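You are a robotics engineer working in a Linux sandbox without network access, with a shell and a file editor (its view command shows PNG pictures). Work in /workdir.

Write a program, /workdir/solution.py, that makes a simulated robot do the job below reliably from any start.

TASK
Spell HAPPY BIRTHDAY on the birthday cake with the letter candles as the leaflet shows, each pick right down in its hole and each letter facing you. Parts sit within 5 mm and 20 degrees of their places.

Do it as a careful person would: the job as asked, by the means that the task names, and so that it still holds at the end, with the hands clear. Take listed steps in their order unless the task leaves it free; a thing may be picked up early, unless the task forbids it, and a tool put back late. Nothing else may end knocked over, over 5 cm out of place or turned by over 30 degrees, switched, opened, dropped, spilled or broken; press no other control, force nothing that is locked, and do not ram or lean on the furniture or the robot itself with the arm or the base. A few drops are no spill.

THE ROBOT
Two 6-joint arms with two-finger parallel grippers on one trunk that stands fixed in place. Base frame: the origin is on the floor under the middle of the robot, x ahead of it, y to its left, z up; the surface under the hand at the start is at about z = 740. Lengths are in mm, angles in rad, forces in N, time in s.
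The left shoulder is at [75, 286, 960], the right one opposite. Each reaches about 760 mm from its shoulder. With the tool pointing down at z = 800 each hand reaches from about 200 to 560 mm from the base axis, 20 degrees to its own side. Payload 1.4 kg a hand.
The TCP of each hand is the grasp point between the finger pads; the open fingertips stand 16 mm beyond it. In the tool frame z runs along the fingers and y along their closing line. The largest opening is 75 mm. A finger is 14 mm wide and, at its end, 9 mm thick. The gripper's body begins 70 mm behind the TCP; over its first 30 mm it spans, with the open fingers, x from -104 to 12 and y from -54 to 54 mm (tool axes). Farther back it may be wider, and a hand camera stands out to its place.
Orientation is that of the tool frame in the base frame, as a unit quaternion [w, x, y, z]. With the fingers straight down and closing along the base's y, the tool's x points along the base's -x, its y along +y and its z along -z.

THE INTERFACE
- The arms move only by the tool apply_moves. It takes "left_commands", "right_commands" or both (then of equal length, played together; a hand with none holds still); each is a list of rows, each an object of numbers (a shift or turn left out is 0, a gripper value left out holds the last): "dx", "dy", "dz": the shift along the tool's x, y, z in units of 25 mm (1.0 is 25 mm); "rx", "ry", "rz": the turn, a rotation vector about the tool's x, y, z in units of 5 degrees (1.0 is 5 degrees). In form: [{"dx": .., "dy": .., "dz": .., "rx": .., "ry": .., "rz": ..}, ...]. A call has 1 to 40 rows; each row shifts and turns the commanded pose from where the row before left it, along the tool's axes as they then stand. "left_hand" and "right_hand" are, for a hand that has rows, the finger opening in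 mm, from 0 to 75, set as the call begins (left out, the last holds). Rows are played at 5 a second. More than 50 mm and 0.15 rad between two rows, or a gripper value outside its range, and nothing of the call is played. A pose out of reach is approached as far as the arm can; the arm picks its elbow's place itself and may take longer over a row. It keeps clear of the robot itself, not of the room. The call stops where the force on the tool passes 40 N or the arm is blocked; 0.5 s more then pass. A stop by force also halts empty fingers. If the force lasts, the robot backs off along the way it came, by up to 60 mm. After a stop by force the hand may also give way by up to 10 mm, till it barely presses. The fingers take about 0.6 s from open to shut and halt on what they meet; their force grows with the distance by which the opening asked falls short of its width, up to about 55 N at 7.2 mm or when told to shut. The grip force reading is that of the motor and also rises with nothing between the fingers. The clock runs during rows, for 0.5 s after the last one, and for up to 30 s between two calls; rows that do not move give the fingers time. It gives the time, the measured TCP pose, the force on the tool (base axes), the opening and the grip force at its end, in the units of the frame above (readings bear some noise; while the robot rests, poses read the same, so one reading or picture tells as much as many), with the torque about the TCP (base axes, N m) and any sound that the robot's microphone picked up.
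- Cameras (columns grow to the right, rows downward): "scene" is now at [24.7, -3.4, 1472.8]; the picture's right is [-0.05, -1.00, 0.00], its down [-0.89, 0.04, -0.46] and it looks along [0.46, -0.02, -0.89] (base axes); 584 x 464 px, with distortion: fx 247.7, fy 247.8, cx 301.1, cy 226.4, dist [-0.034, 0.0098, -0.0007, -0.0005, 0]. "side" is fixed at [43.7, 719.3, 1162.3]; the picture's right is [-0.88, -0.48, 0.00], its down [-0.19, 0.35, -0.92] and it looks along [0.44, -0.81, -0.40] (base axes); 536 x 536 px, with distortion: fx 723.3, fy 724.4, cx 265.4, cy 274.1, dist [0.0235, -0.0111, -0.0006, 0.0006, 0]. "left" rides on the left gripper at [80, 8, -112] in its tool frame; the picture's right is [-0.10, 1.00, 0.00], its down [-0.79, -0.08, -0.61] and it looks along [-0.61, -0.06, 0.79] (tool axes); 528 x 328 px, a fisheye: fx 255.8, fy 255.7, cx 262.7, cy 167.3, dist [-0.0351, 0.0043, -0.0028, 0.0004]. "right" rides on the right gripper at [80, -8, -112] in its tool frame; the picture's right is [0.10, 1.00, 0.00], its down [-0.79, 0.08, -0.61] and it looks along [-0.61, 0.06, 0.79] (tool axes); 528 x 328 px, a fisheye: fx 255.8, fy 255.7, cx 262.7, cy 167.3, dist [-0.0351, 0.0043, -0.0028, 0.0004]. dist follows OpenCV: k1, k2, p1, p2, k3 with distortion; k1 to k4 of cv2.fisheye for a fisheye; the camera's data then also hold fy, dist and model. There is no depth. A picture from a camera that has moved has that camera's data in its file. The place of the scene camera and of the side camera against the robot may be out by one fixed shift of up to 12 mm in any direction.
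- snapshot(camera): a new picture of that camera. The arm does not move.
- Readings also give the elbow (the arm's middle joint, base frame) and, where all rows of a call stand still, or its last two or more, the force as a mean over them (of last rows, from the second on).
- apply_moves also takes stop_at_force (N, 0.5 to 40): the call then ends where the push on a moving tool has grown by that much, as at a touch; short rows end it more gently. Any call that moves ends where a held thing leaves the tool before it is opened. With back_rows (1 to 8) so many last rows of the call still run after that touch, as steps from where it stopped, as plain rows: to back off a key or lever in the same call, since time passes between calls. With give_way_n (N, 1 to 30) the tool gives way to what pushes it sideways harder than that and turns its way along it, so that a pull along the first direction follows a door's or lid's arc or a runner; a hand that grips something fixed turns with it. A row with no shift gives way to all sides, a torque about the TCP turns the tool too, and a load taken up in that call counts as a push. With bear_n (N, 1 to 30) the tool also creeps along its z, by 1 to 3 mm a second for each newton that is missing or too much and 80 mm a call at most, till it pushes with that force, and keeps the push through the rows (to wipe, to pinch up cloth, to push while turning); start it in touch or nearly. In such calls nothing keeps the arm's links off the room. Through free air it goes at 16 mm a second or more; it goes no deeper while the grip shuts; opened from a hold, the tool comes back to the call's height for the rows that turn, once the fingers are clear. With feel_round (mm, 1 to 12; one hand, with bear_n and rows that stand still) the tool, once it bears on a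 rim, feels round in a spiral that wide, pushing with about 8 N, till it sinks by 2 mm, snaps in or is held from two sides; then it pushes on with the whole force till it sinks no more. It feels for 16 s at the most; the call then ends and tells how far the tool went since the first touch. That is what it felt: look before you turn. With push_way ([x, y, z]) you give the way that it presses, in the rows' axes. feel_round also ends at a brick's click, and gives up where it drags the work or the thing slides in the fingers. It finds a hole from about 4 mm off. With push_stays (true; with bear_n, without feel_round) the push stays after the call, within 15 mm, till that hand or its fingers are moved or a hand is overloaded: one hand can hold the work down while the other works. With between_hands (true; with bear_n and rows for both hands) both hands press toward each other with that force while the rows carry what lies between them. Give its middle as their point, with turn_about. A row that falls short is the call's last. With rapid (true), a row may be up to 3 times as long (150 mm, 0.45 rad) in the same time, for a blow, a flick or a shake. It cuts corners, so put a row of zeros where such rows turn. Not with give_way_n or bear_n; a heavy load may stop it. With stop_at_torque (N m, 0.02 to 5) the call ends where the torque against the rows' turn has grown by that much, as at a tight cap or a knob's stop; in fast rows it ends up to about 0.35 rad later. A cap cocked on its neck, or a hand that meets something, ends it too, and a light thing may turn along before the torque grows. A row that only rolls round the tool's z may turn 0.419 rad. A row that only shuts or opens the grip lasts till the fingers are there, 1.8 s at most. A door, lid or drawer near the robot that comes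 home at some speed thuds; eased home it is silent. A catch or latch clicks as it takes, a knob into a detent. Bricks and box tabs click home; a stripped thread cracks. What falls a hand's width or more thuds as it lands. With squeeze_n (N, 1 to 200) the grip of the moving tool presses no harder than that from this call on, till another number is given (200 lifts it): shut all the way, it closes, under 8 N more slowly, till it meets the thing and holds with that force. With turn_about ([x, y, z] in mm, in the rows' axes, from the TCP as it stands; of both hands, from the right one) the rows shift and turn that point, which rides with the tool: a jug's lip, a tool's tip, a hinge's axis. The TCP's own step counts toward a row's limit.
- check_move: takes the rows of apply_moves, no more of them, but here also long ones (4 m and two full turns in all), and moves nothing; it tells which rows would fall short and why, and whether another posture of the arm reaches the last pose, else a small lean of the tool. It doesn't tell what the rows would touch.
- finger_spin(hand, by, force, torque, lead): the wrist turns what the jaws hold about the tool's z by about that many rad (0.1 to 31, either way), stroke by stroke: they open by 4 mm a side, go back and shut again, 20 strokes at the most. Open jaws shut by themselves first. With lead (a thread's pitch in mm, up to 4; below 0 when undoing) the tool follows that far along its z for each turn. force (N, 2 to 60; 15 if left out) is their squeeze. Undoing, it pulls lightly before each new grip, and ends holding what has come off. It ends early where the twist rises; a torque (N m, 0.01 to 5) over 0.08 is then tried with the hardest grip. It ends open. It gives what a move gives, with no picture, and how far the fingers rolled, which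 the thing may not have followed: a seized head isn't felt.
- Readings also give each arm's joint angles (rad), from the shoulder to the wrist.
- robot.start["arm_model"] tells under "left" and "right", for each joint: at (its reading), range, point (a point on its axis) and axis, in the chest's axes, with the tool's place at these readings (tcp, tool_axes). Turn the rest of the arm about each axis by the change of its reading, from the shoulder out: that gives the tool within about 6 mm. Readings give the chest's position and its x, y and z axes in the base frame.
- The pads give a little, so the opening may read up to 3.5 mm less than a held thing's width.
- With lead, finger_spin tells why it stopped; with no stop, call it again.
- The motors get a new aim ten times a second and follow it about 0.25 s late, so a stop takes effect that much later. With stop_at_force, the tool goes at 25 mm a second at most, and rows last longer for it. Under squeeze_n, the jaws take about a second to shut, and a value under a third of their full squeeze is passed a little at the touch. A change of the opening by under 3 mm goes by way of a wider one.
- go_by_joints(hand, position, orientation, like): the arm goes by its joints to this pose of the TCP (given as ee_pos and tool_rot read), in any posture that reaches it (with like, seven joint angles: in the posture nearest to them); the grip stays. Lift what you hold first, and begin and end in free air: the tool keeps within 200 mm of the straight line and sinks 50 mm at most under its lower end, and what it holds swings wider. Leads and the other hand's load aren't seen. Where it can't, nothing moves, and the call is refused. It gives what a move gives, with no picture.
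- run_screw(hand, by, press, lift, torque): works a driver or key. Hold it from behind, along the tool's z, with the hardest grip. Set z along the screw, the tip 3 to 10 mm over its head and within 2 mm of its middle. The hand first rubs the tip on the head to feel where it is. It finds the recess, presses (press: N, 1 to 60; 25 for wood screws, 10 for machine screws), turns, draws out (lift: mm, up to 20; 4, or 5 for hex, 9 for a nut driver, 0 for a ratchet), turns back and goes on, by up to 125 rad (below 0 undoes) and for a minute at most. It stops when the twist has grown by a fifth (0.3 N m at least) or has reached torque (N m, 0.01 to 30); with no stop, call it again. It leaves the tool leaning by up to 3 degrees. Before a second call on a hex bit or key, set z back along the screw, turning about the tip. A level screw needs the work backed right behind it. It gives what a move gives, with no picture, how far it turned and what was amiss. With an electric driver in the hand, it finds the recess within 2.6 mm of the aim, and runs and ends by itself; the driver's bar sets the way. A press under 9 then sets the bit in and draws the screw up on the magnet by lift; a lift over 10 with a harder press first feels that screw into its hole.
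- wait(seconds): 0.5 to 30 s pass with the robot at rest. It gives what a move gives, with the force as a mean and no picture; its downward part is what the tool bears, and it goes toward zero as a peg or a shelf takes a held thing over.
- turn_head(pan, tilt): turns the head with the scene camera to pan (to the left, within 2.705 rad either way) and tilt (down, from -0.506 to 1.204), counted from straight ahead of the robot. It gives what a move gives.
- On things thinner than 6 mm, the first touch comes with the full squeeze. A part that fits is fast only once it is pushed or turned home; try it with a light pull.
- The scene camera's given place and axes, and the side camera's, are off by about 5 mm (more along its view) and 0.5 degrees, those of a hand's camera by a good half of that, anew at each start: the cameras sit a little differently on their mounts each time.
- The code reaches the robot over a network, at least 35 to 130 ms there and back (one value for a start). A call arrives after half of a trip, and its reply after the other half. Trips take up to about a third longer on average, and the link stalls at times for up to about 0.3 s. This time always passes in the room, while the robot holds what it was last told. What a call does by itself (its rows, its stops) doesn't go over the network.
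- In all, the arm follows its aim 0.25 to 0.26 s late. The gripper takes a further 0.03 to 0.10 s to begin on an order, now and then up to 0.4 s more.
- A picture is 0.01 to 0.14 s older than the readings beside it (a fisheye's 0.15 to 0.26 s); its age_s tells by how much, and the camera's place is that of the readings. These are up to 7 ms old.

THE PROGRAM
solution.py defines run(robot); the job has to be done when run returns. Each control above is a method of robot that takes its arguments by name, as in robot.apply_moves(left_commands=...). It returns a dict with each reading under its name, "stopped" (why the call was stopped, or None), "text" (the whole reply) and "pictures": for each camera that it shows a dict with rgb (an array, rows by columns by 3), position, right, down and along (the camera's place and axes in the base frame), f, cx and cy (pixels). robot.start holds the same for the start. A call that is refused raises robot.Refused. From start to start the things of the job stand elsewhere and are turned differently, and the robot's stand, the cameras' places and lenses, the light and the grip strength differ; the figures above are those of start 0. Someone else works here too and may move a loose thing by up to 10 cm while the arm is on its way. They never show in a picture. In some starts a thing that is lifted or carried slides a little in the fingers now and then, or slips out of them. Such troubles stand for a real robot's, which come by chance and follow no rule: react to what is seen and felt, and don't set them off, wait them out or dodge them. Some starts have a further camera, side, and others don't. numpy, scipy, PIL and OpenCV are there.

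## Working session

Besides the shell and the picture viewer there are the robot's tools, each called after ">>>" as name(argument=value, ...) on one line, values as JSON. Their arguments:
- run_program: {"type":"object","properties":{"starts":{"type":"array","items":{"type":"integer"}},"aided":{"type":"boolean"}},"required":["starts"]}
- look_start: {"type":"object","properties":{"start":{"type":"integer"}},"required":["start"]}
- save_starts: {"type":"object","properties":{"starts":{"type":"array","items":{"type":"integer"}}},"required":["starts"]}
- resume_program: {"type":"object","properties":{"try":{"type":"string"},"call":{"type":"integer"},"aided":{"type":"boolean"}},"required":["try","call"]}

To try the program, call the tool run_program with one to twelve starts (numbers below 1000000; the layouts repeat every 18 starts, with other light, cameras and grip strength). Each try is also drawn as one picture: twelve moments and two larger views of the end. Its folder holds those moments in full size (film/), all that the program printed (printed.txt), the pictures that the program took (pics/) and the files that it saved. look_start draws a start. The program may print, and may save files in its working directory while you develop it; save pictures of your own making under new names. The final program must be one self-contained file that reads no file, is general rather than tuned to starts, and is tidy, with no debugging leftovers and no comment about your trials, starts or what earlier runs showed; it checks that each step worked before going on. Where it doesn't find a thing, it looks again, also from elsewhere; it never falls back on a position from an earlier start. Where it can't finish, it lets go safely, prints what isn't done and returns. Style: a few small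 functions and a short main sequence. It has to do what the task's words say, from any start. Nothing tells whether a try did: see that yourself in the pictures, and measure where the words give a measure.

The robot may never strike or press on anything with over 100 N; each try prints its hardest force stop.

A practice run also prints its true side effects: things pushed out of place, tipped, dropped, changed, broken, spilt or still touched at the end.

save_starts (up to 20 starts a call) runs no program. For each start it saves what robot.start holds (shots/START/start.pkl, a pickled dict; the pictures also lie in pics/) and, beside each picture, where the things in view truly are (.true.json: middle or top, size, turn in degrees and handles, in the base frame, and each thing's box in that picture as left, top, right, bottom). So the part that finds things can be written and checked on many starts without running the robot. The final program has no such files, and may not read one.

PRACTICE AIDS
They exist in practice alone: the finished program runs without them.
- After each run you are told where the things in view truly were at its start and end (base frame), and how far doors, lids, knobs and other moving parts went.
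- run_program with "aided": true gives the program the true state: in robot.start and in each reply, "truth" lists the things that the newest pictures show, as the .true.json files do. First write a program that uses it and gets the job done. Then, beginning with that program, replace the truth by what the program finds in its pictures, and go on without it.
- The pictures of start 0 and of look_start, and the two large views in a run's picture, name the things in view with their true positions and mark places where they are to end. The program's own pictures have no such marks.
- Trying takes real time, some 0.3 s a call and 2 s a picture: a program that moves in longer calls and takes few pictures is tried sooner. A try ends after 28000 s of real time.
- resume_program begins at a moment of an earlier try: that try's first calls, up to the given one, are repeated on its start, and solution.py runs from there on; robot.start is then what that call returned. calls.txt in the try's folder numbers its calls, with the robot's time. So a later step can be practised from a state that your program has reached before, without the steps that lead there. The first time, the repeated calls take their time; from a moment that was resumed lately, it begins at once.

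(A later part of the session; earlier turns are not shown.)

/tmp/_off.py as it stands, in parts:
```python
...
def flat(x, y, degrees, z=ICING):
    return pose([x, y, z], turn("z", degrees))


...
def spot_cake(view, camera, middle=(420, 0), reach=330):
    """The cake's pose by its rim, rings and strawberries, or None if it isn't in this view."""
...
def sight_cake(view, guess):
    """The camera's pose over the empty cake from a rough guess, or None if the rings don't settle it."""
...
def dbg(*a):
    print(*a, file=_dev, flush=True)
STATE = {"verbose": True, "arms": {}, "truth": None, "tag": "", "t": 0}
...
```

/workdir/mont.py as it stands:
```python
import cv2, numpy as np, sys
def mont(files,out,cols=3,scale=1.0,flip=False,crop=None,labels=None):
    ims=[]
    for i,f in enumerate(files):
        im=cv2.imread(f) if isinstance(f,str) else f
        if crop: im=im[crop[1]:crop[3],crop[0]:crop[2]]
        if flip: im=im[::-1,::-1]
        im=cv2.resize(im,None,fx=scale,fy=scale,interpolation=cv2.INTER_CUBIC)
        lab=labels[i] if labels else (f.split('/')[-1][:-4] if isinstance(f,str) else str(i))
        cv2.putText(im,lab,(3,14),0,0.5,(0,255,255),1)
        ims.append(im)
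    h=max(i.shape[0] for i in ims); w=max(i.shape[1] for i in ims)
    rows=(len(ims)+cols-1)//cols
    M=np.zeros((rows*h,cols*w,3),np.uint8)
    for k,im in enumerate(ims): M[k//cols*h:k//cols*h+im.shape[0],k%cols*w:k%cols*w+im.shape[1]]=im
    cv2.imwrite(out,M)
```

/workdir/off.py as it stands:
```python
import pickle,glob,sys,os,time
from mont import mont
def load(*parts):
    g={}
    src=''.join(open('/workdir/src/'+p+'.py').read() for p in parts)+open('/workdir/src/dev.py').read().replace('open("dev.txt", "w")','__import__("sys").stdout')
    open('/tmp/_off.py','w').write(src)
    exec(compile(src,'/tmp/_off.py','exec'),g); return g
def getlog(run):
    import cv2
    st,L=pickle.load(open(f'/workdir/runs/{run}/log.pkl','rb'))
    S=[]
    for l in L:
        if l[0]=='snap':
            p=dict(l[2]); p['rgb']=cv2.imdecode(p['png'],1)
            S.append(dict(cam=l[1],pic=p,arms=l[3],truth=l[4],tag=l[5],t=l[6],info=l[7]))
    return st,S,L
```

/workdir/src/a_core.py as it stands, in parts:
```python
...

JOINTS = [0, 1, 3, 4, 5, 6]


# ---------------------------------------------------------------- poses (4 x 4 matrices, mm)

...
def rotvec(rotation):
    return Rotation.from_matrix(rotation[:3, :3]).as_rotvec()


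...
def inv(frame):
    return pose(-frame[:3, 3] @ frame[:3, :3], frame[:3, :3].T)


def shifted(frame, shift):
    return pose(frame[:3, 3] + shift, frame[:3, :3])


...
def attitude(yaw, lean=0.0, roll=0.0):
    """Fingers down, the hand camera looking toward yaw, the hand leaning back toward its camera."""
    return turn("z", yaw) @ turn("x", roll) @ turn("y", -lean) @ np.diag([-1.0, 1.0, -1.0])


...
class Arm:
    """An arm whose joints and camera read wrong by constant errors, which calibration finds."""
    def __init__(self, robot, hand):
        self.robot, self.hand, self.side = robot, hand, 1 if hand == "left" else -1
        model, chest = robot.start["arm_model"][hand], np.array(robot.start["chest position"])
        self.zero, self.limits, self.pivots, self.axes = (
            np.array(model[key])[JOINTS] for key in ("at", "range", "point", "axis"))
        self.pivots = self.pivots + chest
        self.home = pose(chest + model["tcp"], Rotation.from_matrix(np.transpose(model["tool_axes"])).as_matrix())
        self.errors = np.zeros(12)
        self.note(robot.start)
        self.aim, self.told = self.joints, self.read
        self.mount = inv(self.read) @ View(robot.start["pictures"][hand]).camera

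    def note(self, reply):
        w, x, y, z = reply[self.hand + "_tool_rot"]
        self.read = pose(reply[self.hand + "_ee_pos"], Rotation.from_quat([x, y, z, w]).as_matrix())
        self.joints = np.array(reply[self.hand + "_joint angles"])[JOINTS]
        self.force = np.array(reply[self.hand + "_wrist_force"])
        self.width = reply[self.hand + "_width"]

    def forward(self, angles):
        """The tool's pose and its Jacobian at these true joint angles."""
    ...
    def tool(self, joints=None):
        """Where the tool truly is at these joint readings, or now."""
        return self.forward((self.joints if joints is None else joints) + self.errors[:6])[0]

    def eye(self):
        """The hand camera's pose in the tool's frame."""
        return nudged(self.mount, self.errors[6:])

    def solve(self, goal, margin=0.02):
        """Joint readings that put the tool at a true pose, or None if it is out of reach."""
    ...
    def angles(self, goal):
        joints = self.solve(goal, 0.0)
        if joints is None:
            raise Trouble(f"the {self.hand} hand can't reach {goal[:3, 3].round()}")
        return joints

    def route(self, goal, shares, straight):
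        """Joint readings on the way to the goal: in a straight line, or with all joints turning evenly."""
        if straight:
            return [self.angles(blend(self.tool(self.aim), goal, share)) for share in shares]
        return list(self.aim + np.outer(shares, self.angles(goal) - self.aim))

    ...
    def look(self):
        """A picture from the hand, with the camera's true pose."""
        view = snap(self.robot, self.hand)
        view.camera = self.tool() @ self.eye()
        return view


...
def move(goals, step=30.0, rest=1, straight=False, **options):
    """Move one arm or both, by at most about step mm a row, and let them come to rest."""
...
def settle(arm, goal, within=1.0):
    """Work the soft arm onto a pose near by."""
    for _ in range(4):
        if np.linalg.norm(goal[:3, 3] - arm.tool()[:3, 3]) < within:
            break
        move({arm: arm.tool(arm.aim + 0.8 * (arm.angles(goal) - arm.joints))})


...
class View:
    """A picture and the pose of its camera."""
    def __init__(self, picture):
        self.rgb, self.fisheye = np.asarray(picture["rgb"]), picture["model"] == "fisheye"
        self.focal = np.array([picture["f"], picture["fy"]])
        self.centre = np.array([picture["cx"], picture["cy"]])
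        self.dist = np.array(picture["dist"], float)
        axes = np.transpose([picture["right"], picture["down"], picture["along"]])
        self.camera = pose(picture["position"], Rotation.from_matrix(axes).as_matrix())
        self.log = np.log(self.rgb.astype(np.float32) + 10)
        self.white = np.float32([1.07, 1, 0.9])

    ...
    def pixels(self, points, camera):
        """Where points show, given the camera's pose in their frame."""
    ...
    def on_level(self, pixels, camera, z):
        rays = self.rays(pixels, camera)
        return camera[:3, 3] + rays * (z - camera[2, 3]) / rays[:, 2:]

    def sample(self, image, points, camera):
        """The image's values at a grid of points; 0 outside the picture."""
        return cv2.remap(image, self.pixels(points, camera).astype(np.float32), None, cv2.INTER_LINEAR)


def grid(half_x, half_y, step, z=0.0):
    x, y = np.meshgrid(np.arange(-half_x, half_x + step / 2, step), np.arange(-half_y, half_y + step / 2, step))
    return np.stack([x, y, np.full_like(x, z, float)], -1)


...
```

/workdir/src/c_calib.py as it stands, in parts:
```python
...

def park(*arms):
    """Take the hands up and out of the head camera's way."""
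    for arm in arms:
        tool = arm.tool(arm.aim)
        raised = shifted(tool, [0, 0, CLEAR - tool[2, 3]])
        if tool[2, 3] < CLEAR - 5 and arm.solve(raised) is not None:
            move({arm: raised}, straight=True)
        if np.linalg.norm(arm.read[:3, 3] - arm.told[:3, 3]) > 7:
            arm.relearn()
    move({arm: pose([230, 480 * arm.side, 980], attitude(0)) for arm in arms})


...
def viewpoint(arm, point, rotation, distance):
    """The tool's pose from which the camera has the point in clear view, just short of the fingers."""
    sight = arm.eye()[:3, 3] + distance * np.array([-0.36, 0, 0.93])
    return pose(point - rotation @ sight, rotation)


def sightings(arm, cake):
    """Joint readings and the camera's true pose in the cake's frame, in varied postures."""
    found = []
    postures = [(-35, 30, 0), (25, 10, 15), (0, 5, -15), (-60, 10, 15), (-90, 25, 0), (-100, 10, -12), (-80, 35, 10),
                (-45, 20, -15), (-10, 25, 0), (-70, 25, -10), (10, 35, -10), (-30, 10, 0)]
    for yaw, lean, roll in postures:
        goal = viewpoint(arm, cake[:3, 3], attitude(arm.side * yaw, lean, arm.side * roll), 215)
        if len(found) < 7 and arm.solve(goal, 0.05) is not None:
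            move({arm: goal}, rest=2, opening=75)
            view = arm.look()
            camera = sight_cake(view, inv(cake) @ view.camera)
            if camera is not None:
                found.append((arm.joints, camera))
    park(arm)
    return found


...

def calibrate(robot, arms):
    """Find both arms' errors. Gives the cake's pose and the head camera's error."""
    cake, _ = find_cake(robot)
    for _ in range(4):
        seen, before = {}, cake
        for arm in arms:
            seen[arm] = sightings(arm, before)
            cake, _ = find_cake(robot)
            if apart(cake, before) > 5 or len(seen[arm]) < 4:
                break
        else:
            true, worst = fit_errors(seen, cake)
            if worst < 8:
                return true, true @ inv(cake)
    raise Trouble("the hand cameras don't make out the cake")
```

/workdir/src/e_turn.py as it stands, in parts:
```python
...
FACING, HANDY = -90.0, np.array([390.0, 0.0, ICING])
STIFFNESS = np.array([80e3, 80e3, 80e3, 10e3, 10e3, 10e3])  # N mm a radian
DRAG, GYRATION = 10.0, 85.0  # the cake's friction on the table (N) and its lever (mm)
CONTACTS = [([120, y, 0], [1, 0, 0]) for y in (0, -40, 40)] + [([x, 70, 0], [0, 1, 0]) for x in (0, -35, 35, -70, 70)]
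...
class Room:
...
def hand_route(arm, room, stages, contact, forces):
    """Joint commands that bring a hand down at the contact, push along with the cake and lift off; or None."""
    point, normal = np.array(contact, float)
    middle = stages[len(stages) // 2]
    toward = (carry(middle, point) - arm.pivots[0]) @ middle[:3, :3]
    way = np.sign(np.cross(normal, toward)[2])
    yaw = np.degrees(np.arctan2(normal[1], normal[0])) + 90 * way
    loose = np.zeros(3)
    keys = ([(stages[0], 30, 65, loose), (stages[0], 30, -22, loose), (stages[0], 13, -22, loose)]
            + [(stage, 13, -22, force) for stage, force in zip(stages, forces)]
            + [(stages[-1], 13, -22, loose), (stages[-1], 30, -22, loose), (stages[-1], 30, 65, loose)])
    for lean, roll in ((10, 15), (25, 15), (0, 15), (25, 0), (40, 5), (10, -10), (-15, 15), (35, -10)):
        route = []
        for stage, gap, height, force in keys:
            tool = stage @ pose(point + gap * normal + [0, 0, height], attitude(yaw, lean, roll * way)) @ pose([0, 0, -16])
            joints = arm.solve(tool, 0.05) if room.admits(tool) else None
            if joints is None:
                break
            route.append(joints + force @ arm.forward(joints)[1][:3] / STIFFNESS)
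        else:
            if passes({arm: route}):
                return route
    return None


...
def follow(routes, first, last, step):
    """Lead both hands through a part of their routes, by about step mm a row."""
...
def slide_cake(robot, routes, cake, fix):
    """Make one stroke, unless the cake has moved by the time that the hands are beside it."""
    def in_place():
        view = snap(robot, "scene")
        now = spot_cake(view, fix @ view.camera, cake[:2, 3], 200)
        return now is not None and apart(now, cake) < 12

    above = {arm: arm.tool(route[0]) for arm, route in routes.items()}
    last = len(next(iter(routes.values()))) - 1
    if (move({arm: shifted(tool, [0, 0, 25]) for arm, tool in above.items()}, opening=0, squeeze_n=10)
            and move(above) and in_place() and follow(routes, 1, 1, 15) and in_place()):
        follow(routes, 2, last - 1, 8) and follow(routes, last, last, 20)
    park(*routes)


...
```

View /workdir/v/a.png

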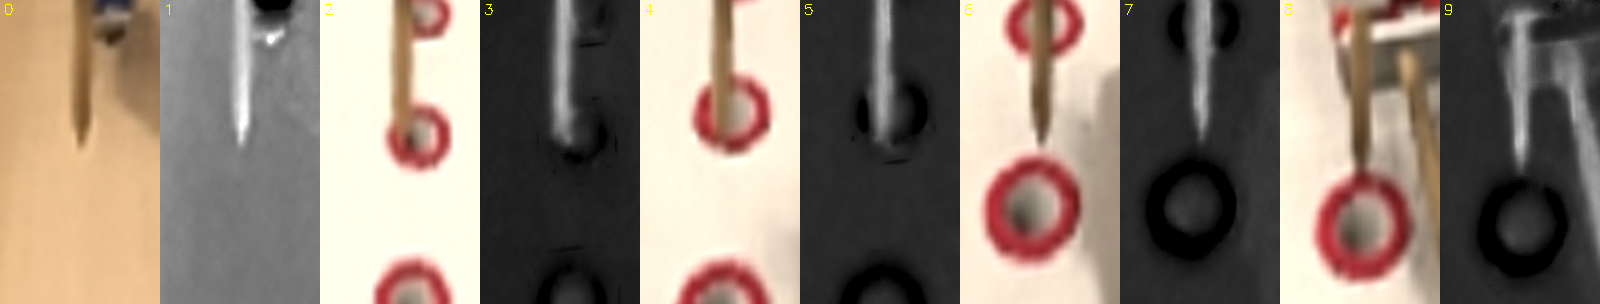

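```bash
cd /workdir && python - <<'E'
s=open('src/a_core.py').read()
s=s.replace('JOINTS = [0, 1, 3, 4, 5, 6]\n','JOINTS = [0, 1, 3, 4, 5, 6]\nPLAY = np.radians([0.14, 0, 0, 0, 0, 0])\nSTIFFNESS = np.array([80e3, 80e3, 80e3, 10e3, 10e3, 10e3])  # N mm a radian\n')
s=s.replace('''        self.errors = np.zeros(12)
        self.note(robot.start)''','''        self.errors, self.white = np.zeros(12), WHITE
        self.joints = self.followed = self.zero
        self.note(robot.start)''')
s=s.replace('''        self.force = np.array(''','''        self.followed = np.clip(self.followed, self.joints - PLAY, self.joints + PLAY)
        self.force = np.array(''')
s=s.replace('(self.joints if joints is None else joints)','(self.followed if joints is None else joints)')
s=s.replace('''        view.camera = self.tool() @ self.eye()
''','''        view.camera, view.white = self.tool() @ self.eye(), self.white
''')
s=s.replace('self.white = np.float32([1.07, 1, 0.9])','self.white = WHITE')
s=s.replace('STIFFNESS = np.array','WHITE = np.float32([1.07, 1, 0.9])\nSTIFFNESS = np.array',1)
s=s.replace('0.8 * (arm.angles(goal) - arm.joints)','0.8 * (arm.angles(goal) - arm.followed)')
s=s.replace('''    def route(self''','''    def pressing(self, joints, force):
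        """The command that keeps the soft arm at these joint readings while the tool pushes with this force."""
        return joints + force @ self.forward(joints)[1][:3] / STIFFNESS

    def route(self''')
open('src/a_core.py','w').write(s)
s=open('src/e_turn.py').read()
s=s.replace('STIFFNESS = np.array([80e3, 80e3, 80e3, 10e3, 10e3, 10e3])  # N mm a radian\n','')
s=s.replace('route.append(joints + force @ arm.forward(joints)[1][:3] / STIFFNESS)','route.append(arm.pressing(joints, force))')
s=s.replace('(stages[0], 30, 65, loose)','(stages[0], 30, 75, loose)')
s=s.replace('''    if (move({arm: shifted(tool, [0, 0, 25]) for arm, tool in above.items()}, opening=0, squeeze_n=10)
            and move(above) and in_place() and follow(routes, 1, 1, 15) and in_place()):''','''    if move(above, opening=0, squeeze_n=10) and in_place() and follow(routes, 1, 1, 15) and in_place():''')
open('src/e_turn.py','w').write(s)
s=open('src/c_calib.py').read()
a=s.index('def sightings'); b=s.index('def calibrate')
s=s[:a]+'''def fingertips(arm, views):
    """The pixels of both open fingertips: what stays dark in every picture is finger."""
    light = np.max([view.rgb[..., 0] for view in views], 0).astype(np.float32)
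    found = []
    for column, row in views[0].pixels(FINGERTIPS, arm.mount).astype(int):
        window = cv2.resize(light[row - 25:row + 25, column - 25:column + 25], None, fx=4, fy=4)
        labels, count = ndimage.label(window < np.mean(np.percentile(window, [3, 60])))
        rows, columns = np.nonzero(labels == labels.flat[window[-1].argmin() + window[:-1].size])
        found.append((np.array([columns[rows < rows.min() + 6].mean(), rows.min()]) - 1.5) / 4 + [column - 25, row - 25])
    return np.array(found)


def sightings(arm, cake):
    """Joint readings, pictures and the camera's true pose in the cake's frame, in varied postures."""
    found = []
    postures = [(-35, 30, 0, 215), (25, 10, 15, 260), (0, 5, -15, 200), (-60, 10, 15, 215), (-90, 25, 0, 190),
                (-100, 10, -12, 250), (-80, 35, 10, 215), (-45, 20, -15, 200), (-10, 25, 0, 260), (-70, 25, -10, 200),
                (10, 35, -10, 215), (-30, 10, 0, 200), (-50, 40, 10, 250)]
    for yaw, lean, roll, distance in postures:
        goal = viewpoint(arm, cake[:3, 3], attitude(arm.side * yaw, lean, arm.side * roll), distance)
        if len(found) < 7 and arm.solve(goal, 0.05) is not None and move({arm: goal}, rest=2, opening=75):
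            view = arm.look()
            camera = sight_cake(view, inv(cake) @ view.camera)
            if camera is not None:
                found.append((arm.followed, view, camera))
    park(arm)
    return found


def fit_errors(seen, cake):
    """Set the arms' errors so that all sightings agree on one pose of the cake. Gives it, and the worst miss."""
    tips = {arm: fingertips(arm, [view for _, view, _ in found]) for arm, found in seen.items()}

    def apply(values):
        for i, arm in enumerate(seen):
            arm.errors = values[4 + 12 * i:16 + 12 * i]
        return shifted(cake, values[:3]) @ flat(0, 0, values[3], 0)

    def misses(values):
        frame, gaps, others = apply(values), [], list(values / spread)
        for arm, found in seen.items():
            for joints, view, camera in found:
                model, true = arm.tool(joints) @ arm.eye(), frame @ camera
                gaps += [*(model[:3, 3] - true[:3, 3]), *np.degrees(rotvec(model @ inv(true))) / 0.2]
            others += list((view.pixels(FINGERTIPS, arm.eye()) - tips[arm]).ravel() * TIPW)
        return np.r_[others, gaps]

    spread = np.r_[15, 15, 1.5, 1.5, np.tile([0.04] * 6 + [0.4] * 3 + [4] * 3, len(seen))]
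    fit = least_squares(misses, np.zeros(len(spread)), x_scale=spread, loss="soft_l1", f_scale=2)
    gaps = fit.fun[len(spread) + 4 * len(seen):]
    STATE["tips"] = tips  #DEV
    dbg("calibration", fit.x[:4], "rms", gaps.reshape(-1, 6).std(0), "tips", fit.fun[len(spread):len(spread) + 8], *[(len(seen[a]), np.degrees(a.errors[:6]), a.errors[6:]) for a in seen])  #DEV
    return apply(fit.x), np.abs(gaps).max()


def balance(arm, found):
    """Take the icing's colour for the hand camera's white."""
    icing = np.median([view.sample(view.log, grid(100, 12, 4), camera) for _, view, camera in found], (1, 2))
    arm.white = np.exp(np.median(icing - icing[:, 1:2], 0))


'''+s[b:]
s=s.replace('''                break
        else:''','''                break
            balance(arm, seen[arm])
        else:''')
s=s.replace('def park(','FINGERTIPS = np.array([[5.0, -39.0, 16.0], [5.0, 39.0, 16.0]])\nTIPW = 1.0  #DEV\n\n\ndef park(',1)
open('src/c_calib.py','w').write(s)
E
cat > /tmp/t2.py <<'E'
import sys; sys.path.insert(0,'/workdir')
from off import *
G=load('a_core','b_cake','c_calib'); globals().update(G)
class Rb: pass
for w in (1e-3,):
  G['TIPW']=w; P=[]
  for run in ('007_start16','009_start2','009_start6','009_start10'):
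    st,S,L=getlog(run); rb=Rb(); rb.start=st; seen={}
    v=View(S[0]['pic']); cake=spot_cake(v,v.camera)
    for h in ('left','right'):
        arm=Arm(rb,h); seen[arm]=[]
        for l in L:
            if l[0]=='move' and l[1]==h: arm.followed=np.clip(arm.followed,l[3]['joints']-PLAY,l[3]['joints']+PLAY)
            if l[0]=='snap' and l[1]==h and l[5]=='calib':
                p=dict(l[2]); p['rgb']=cv2.imdecode(p['png'],1); v=View(p); c=sight_cake(v,inv(cake)@v.camera)
                if c is not None: seen[arm].append((arm.followed,v,c))
    fit_errors(seen,cake)
    for a in seen:
        p=seen[a][0][1].on_level(STATE['tips'][a],a.eye(),16); P.append(p); print('    ',p[0],p[1])
  print(np.mean(P,0))
E
python /tmp/t2.py | cut -c1-330
```

```text
calibration [ -5.8 -14.   -0.1  -1. ] rms [0.3 0.4 0.7 0.3 0.6 0.6] tips [ 0.  0.  0.  0. -0.  0.  0.  0.] (7, array([ 1.2,  0.1,  0.6, -1.4,  0.3,  2.1]), array([ 0.1, -0.3, -0. , -1.9, -0.7,  2.6])) (7, array([-0.9,  0.4,  0.4,  1.7,  1.5, -1.9]), array([-0.1, -0. , -0. ,  0.2, -0.3,  1.3]))
     [  5.2 -39.2  16. ] [ 5.8 38.2 16. ]
     [  5.7 -38.9  16. ] [ 5.6 38.5 16. ]
calibration [-3.7  6.5 -0.   1.6] rms [ 1.6 12.8  0.5  0.3  0.6  0.5] tips [-0.  0.  0.  0. -0. -0. -0. -0.] (7, array([-1.1,  0.4, -0.1,  2.6,  1.5, -1.4]), array([ 0.1,  0. ,  0. , -5.4,  0.9, 15.8])) (7, array([ 2.1,  0.6, -0.4, -1.9,  1.9, -1.5]), array([-0.3, -0.4, -0.1,  2.1,  3. ,  2.7]))
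     [  5.4 -37.   16. ] [ 5.4 38.6 16. ]
     [  4.6 -39.   16. ] [ 4.1 39.4 16. ]
calibration [-3.6  7.1  0.4  1.4] rms [0.3 0.4 0.5 0.8 0.5 1. ] tips [-0.  0.  0.  0. -0.  0. -0. -0.] (7, array([-0.3,  0.3, -0. ,  1. ,  2.4, -3. ]), array([-0.2,  0.1,  0. , -0.2,  1.5, -0.4])) (7, array([ 1. ,  0.4,  0.4, -2. ,  0.4, -1.1]), array([-0.2,  0.1, -0.1, -4.4,  1.4,  5.4]))
     [  6.2 -37.8  16. ] [ 5.9 38.9 16. ]
     [  5.2 -38.   16. ] [ 4.8 39.6 16. ]
calibration [-1.3 -2.7  0.3  1.1] rms [0.2 0.5 0.3 0.4 0.3 0.6] tips [-0. -0. -0. -0.  0. -0.  0. -0.] (4, array([-0.3,  0.7, -0.1,  0.1,  0.1, -0.9]), array([-0.3, -0.2,  0. , -3.8, -1.2,  5.2])) (7, array([ 0.5,  0.5, -0.4, -0.8,  0.3, -6.9]), array([-0.2,  0.1, -0.1, -2.3,  0.8, -1.4]))
     [  3.6 -39.2  16. ] [ 3.1 39.9 16. ]
     [  4.6 -39.   16. ] [ 4.5 38.6 16. ]
[[  5.1 -38.5  16. ]
 [  4.9  39.   16. ]]
```

```bash
cd /workdir && ls && ls src runs && cat build.sh && cat src/a_core.py
```

```text
__pycache__
an1.py
an2.py
an3.py
an4.py
an5.py
build.sh
exp_base.py
geo.py
kin.py
mont.py
off.py
pics
pnp1.pkl
pnp2.pkl
runs
shots
show.py
solution.py
src
start0
v
runs:
002_start1
003_start12
004_start2
005_start2
006_start0
006_start13
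006_start16
006_start7
007_start16
008_start16
009_start10
009_start2
009_start6

src:
a_core.py
b_cake.py
c_calib.py
d_table.py
dev.py
e_turn.py
exp2.py
exp3.py
exp4.py
exp5.py
f_candle.py
#!/bin/bash
# usage: build.sh main_part  (development build)
cd /workdir; cat src/[a-c]_*.py $(ls src/[d-y]_*.py 2>/dev/null) src/dev.py src/$1.py > solution.py
cat >> solution.py <<'F'
def run(robot):
    try: main(robot)
    finally: save_log(robot)
F
python -m py_compile solution.py
from functools import cached_property

import cv2
import numpy as np
from scipy import ndimage
from scipy.optimize import least_squares
from scipy.spatial.transform import Rotation

JOINTS = [0, 1, 3, 4, 5, 6]
PLAY = np.radians([0.14, 0, 0, 0, 0, 0])
WHITE = np.float32([1.07, 1, 0.9])
STIFFNESS = np.array([80e3, 80e3, 80e3, 10e3, 10e3, 10e3])  # N mm a radian


# ---------------------------------------------------------------- poses (4 x 4 matrices, mm)

def pose(position=(0, 0, 0), rotation=np.eye(3)):
    matrix = np.eye(4)
    matrix[:3, :3], matrix[:3, 3] = rotation, position
    return matrix


def turn(axis, degrees):
    return cv2.Rodrigues(np.radians(degrees) * np.eye(3)["xyz".index(axis)])[0]


def rotvec(rotation):
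    return Rotation.from_matrix(rotation[:3, :3]).as_rotvec()


def carry(frame, points):
    return np.asarray(points, float) @ frame[:3, :3].T + frame[:3, 3]


def inv(frame):
    return pose(-frame[:3, 3] @ frame[:3, :3], frame[:3, :3].T)


def shifted(frame, shift):
    return pose(frame[:3, 3] + shift, frame[:3, :3])


def nudged(frame, change):
    """The frame turned in its place (degrees) and shifted (mm)."""
    return pose(frame[:3, 3] + change[3:], cv2.Rodrigues(np.radians(change[:3]))[0] @ frame[:3, :3])


def heading(frame):
    return np.degrees(np.arctan2(frame[1, 0], frame[0, 0]))


def wrap(degrees):
    return (degrees + 180) % 360 - 180


def attitude(yaw, lean=0.0, roll=0.0):
    """Fingers down, the hand camera looking toward yaw, the hand leaning back toward its camera."""
    return turn("z", yaw) @ turn("x", roll) @ turn("y", -lean) @ np.diag([-1.0, 1.0, -1.0])


def blend(first, last, share):
    swing = cv2.Rodrigues(rotvec(inv(first) @ last) * share)[0]
    return pose(first[:3, 3] + share * (last[:3, 3] - first[:3, 3]), first[:3, :3] @ swing)


def eased(count):
    share = np.arange(1, count + 1) / count
    return (share + (1 - np.cos(np.pi * share)) / 2) / 2


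# ---------------------------------------------------------------- arms

class Trouble(Exception):
    """A step didn't work."""


class Arm:
    """An arm whose joints and camera read wrong by constant errors, which calibration finds."""

    def __init__(self, robot, hand):
        self.robot, self.hand, self.side = robot, hand, 1 if hand == "left" else -1
        model, chest = robot.start["arm_model"][hand], np.array(robot.start["chest position"])
        self.zero, self.limits, self.pivots, self.axes = (
            np.array(model[key])[JOINTS] for key in ("at", "range", "point", "axis"))
        self.pivots = self.pivots + chest
        self.home = pose(chest + model["tcp"], Rotation.from_matrix(np.transpose(model["tool_axes"])).as_matrix())
        self.errors, self.white = np.zeros(12), WHITE
        self.joints = self.followed = self.zero
        self.note(robot.start)
        self.aim, self.told = self.joints, self.read
        self.mount = inv(self.read) @ View(robot.start["pictures"][hand]).camera

    def note(self, reply):
        w, x, y, z = reply[self.hand + "_tool_rot"]
        self.read = pose(reply[self.hand + "_ee_pos"], Rotation.from_quat([x, y, z, w]).as_matrix())
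        self.joints = np.array(reply[self.hand + "_joint angles"])[JOINTS]
        self.followed = np.clip(self.followed, self.joints - PLAY, self.joints + PLAY)
        self.force = np.array(reply[self.hand + "_wrist_force"])
        self.width = reply[self.hand + "_width"]

    def forward(self, angles):
        """The tool's pose and its Jacobian at these true joint angles."""
        frame, axes, pivots = np.eye(4), [], []
        for axis, pivot, angle in zip(self.axes, self.pivots, angles - self.zero):
            axes.append(frame[:3, :3] @ axis)
            pivots.append(carry(frame, pivot))
            swing = cv2.Rodrigues(axis * angle)[0]
            frame = frame @ pose(pivot - swing @ pivot, swing)
        frame = frame @ self.home
        return frame, np.vstack([np.cross(axes, frame[:3, 3] - pivots).T, np.transpose(axes)])

    def tool(self, joints=None):
        """Where the tool truly is at these joint readings, or now."""
        return self.forward((self.followed if joints is None else joints) + self.errors[:6])[0]

    def eye(self):
        """The hand camera's pose in the tool's frame."""
        return nudged(self.mount, self.errors[6:])

    def solve(self, goal, margin=0.02):
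        """Joint readings that put the tool at a true pose, or None if it is out of reach."""
        low, high = self.limits[:, 0] + margin, self.limits[:, 1] - margin
        low[2] = max(low[2], 0.2 + margin)
        toward = goal[:2, 3] - self.pivots[0, :2]
        bearing = np.arctan2(toward[1], toward[0])
        roll = np.radians(wrap(heading(goal) + 180 - np.degrees(bearing)))
        joints = np.clip([-self.side * bearing, 0.6, 1.4, 1.0, 1.57, self.side * roll], low, high)
        weight = np.array([1, 1, 1, 200, 200, 200.0])
        for _ in range(25):
            frame, jacobian = self.forward(joints + self.errors[:6])
            error = np.r_[goal[:3, 3] - frame[:3, 3], rotvec(goal @ inv(frame))] * weight
            if np.linalg.norm(error) < 0.1:
                return joints
            jacobian = jacobian * weight[:, None]
            step = np.linalg.solve(jacobian.T @ jacobian + 25 * np.eye(6), jacobian.T @ error)
            joints = np.clip(joints + step * min(1, 0.4 / np.abs(step).max()), low, high)
        return None

    def angles(self, goal):
        joints = self.solve(goal, 0.0)
        if joints is None:
            raise Trouble(f"the {self.hand} hand can't reach {goal[:3, 3].round()}")
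        return joints

    def pressing(self, joints, force):
        """The command that keeps the soft arm at these joint readings while the tool pushes with this force."""
        return joints + force @ self.forward(joints)[1][:3] / STIFFNESS

    def route(self, goal, shares, straight):
        """Joint readings on the way to the goal: in a straight line, or with all joints turning evenly."""
        if straight:
            return [self.angles(blend(self.tool(self.aim), goal, share)) for share in shares]
        return list(self.aim + np.outer(shares, self.angles(goal) - self.aim))

    def rows(self, route):
        path = [self.told] + [self.forward(joints)[0] for joints in route]
        steps = [inv(first) @ last for first, last in zip(path, path[1:])]
        return [dict(zip(("dx", "dy", "dz", "rx", "ry", "rz"), [*step[:3, 3] / 25, *np.degrees(rotvec(step)) / 5]))
                for step in steps]

    def relearn(self):
        """In free air the command is where the arm is, whatever became of it in a move that was cut short."""
        self.aim, self.told = self.joints, self.read

    def look(self):
        """A picture from the hand, with the camera's true pose."""
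        view = snap(self.robot, self.hand)
        view.camera, view.white = self.tool() @ self.eye(), self.white
        return view


def play(routes, opening=None, **options):
    """Lead the arms along their lists of joint readings. Tells whether they were led to the end."""
    if opening is not None:
        options.update({arm.hand + "_hand": opening for arm in routes})
    for first in range(0, max(map(len, routes.values())), 40):
        rows = {arm.hand + "_commands": arm.rows(route[first:first + 40]) for arm, route in routes.items()}
        reply = next(iter(routes)).robot.apply_moves(**rows, **options)
        halted = bool(reply["stopped"]) or "out of reach" in reply["text"]
        for arm in routes:
            arm.note(reply)
            arm.aim = routes[arm][first:first + 40][-1]
            arm.told = arm.forward(arm.aim)[0]
            trace_move(arm, reply)  #DEV
            if halted:
                arm.relearn()
        if halted:
            return False
    return True


def passes(routes):
    """Whether the robot would follow these routes without falling short."""
    rows = {arm.hand + "_commands": arm.rows(route) for arm, route in routes.items()}
    text = next(iter(routes)).robot.check_move(**rows)["text"]
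    dbg("check:", text[:300])  #DEV
    return "short by" not in text


def move(goals, step=30.0, rest=1, straight=False, **options):
    """Move one arm or both, by at most about step mm a row, and let them come to rest."""
    count = 1
    while True:
        routes = {arm: arm.route(goal, eased(count), straight) for arm, goal in goals.items()}
        paths = [[arm.told] + [arm.forward(joints)[0] for joints in route] for arm, route in routes.items()]
        steps = [inv(a) @ b for path in paths for a, b in zip(path, path[1:])]
        excess = max(max(np.linalg.norm(s[:3, 3]) / step, np.linalg.norm(rotvec(s)) / 0.14) for s in steps)
        if excess <= 1:
            return play({arm: route + route[-1:] * rest for arm, route in routes.items()}, **options)
        count = int(np.ceil(count * excess))


def steer(arm, error, **options):
    """Shift the command by the tool's error, whatever the lag between the two."""
    return move({arm: shifted(arm.tool(arm.aim), error)}, straight=True, **options)


def settle(arm, goal, within=1.0):
    """Work the soft arm onto a pose near by."""
    for _ in range(4):
        if np.linalg.norm(goal[:3, 3] - arm.tool()[:3, 3]) < within:
            break
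        move({arm: arm.tool(arm.aim + 0.8 * (arm.angles(goal) - arm.followed))})


# ---------------------------------------------------------------- cameras

class View:
    """A picture and the pose of its camera."""

    def __init__(self, picture):
        self.rgb, self.fisheye = np.asarray(picture["rgb"]), picture["model"] == "fisheye"
        self.focal = np.array([picture["f"], picture["fy"]])
        self.centre = np.array([picture["cx"], picture["cy"]])
        self.dist = np.array(picture["dist"], float)
        axes = np.transpose([picture["right"], picture["down"], picture["along"]])
        self.camera = pose(picture["position"], Rotation.from_matrix(axes).as_matrix())
        self.log = np.log(self.rgb.astype(np.float32) + 10)
        self.white = WHITE

    @cached_property
    def tints(self):
        return tints(self)

    def pixels(self, points, camera):
        """Where points show, given the camera's pose in their frame."""
        x, y, z = np.moveaxis(carry(inv(camera), points), -1, 0)
        k = self.dist
        if self.fisheye:
            radius = np.hypot(x, y) + 1e-9
            angle = np.arctan2(radius, z)
            scale = angle * np.polyval([*k[::-1], 1], np.minimum(angle, 1.3) ** 2) / radius
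            return np.stack([x * scale, y * scale], -1) * self.focal + self.centre
        x, y = x / np.maximum(z, 1), y / np.maximum(z, 1)
        r2 = np.minimum(x * x + y * y, 4)
        scale = np.polyval([k[4], k[1], k[0], 1], r2)
        return np.stack([x * scale + 2 * k[2] * x * y + k[3] * (r2 + 2 * x * x),
                         y * scale + 2 * k[3] * x * y + k[2] * (r2 + 2 * y * y)], -1) * self.focal + self.centre

    def rays(self, pixels, camera):
        undistort = cv2.fisheye.undistortPoints if self.fisheye else cv2.undistortPoints
        flat = ((np.reshape(pixels, (-1, 1, 2)) - self.centre) / self.focal).astype(float)
        rays = np.c_[undistort(flat, np.eye(3), self.dist).reshape(-1, 2), np.ones(len(flat))]
        return rays / np.linalg.norm(rays, axis=1, keepdims=True) @ camera[:3, :3].T

    def on_level(self, pixels, camera, z):
        rays = self.rays(pixels, camera)
        return camera[:3, 3] + rays * (z - camera[2, 3]) / rays[:, 2:]

    def sample(self, image, points, camera):
        """The image's values at a grid of points; 0 outside the picture."""
        return cv2.remap(image, self.pixels(points, camera).astype(np.float32), None, cv2.INTER_LINEAR)


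def grid(half_x, half_y, step, z=0.0):
    x, y = np.meshgrid(np.arange(-half_x, half_x + step / 2, step), np.arange(-half_y, half_y + step / 2, step))
    return np.stack([x, y, np.full_like(x, z, float)], -1)


def snap(robot, camera):
    reply = robot.snapshot(camera=camera)
    trace_snap(camera, reply)  #DEV
    return View(reply["pictures"][camera])
```

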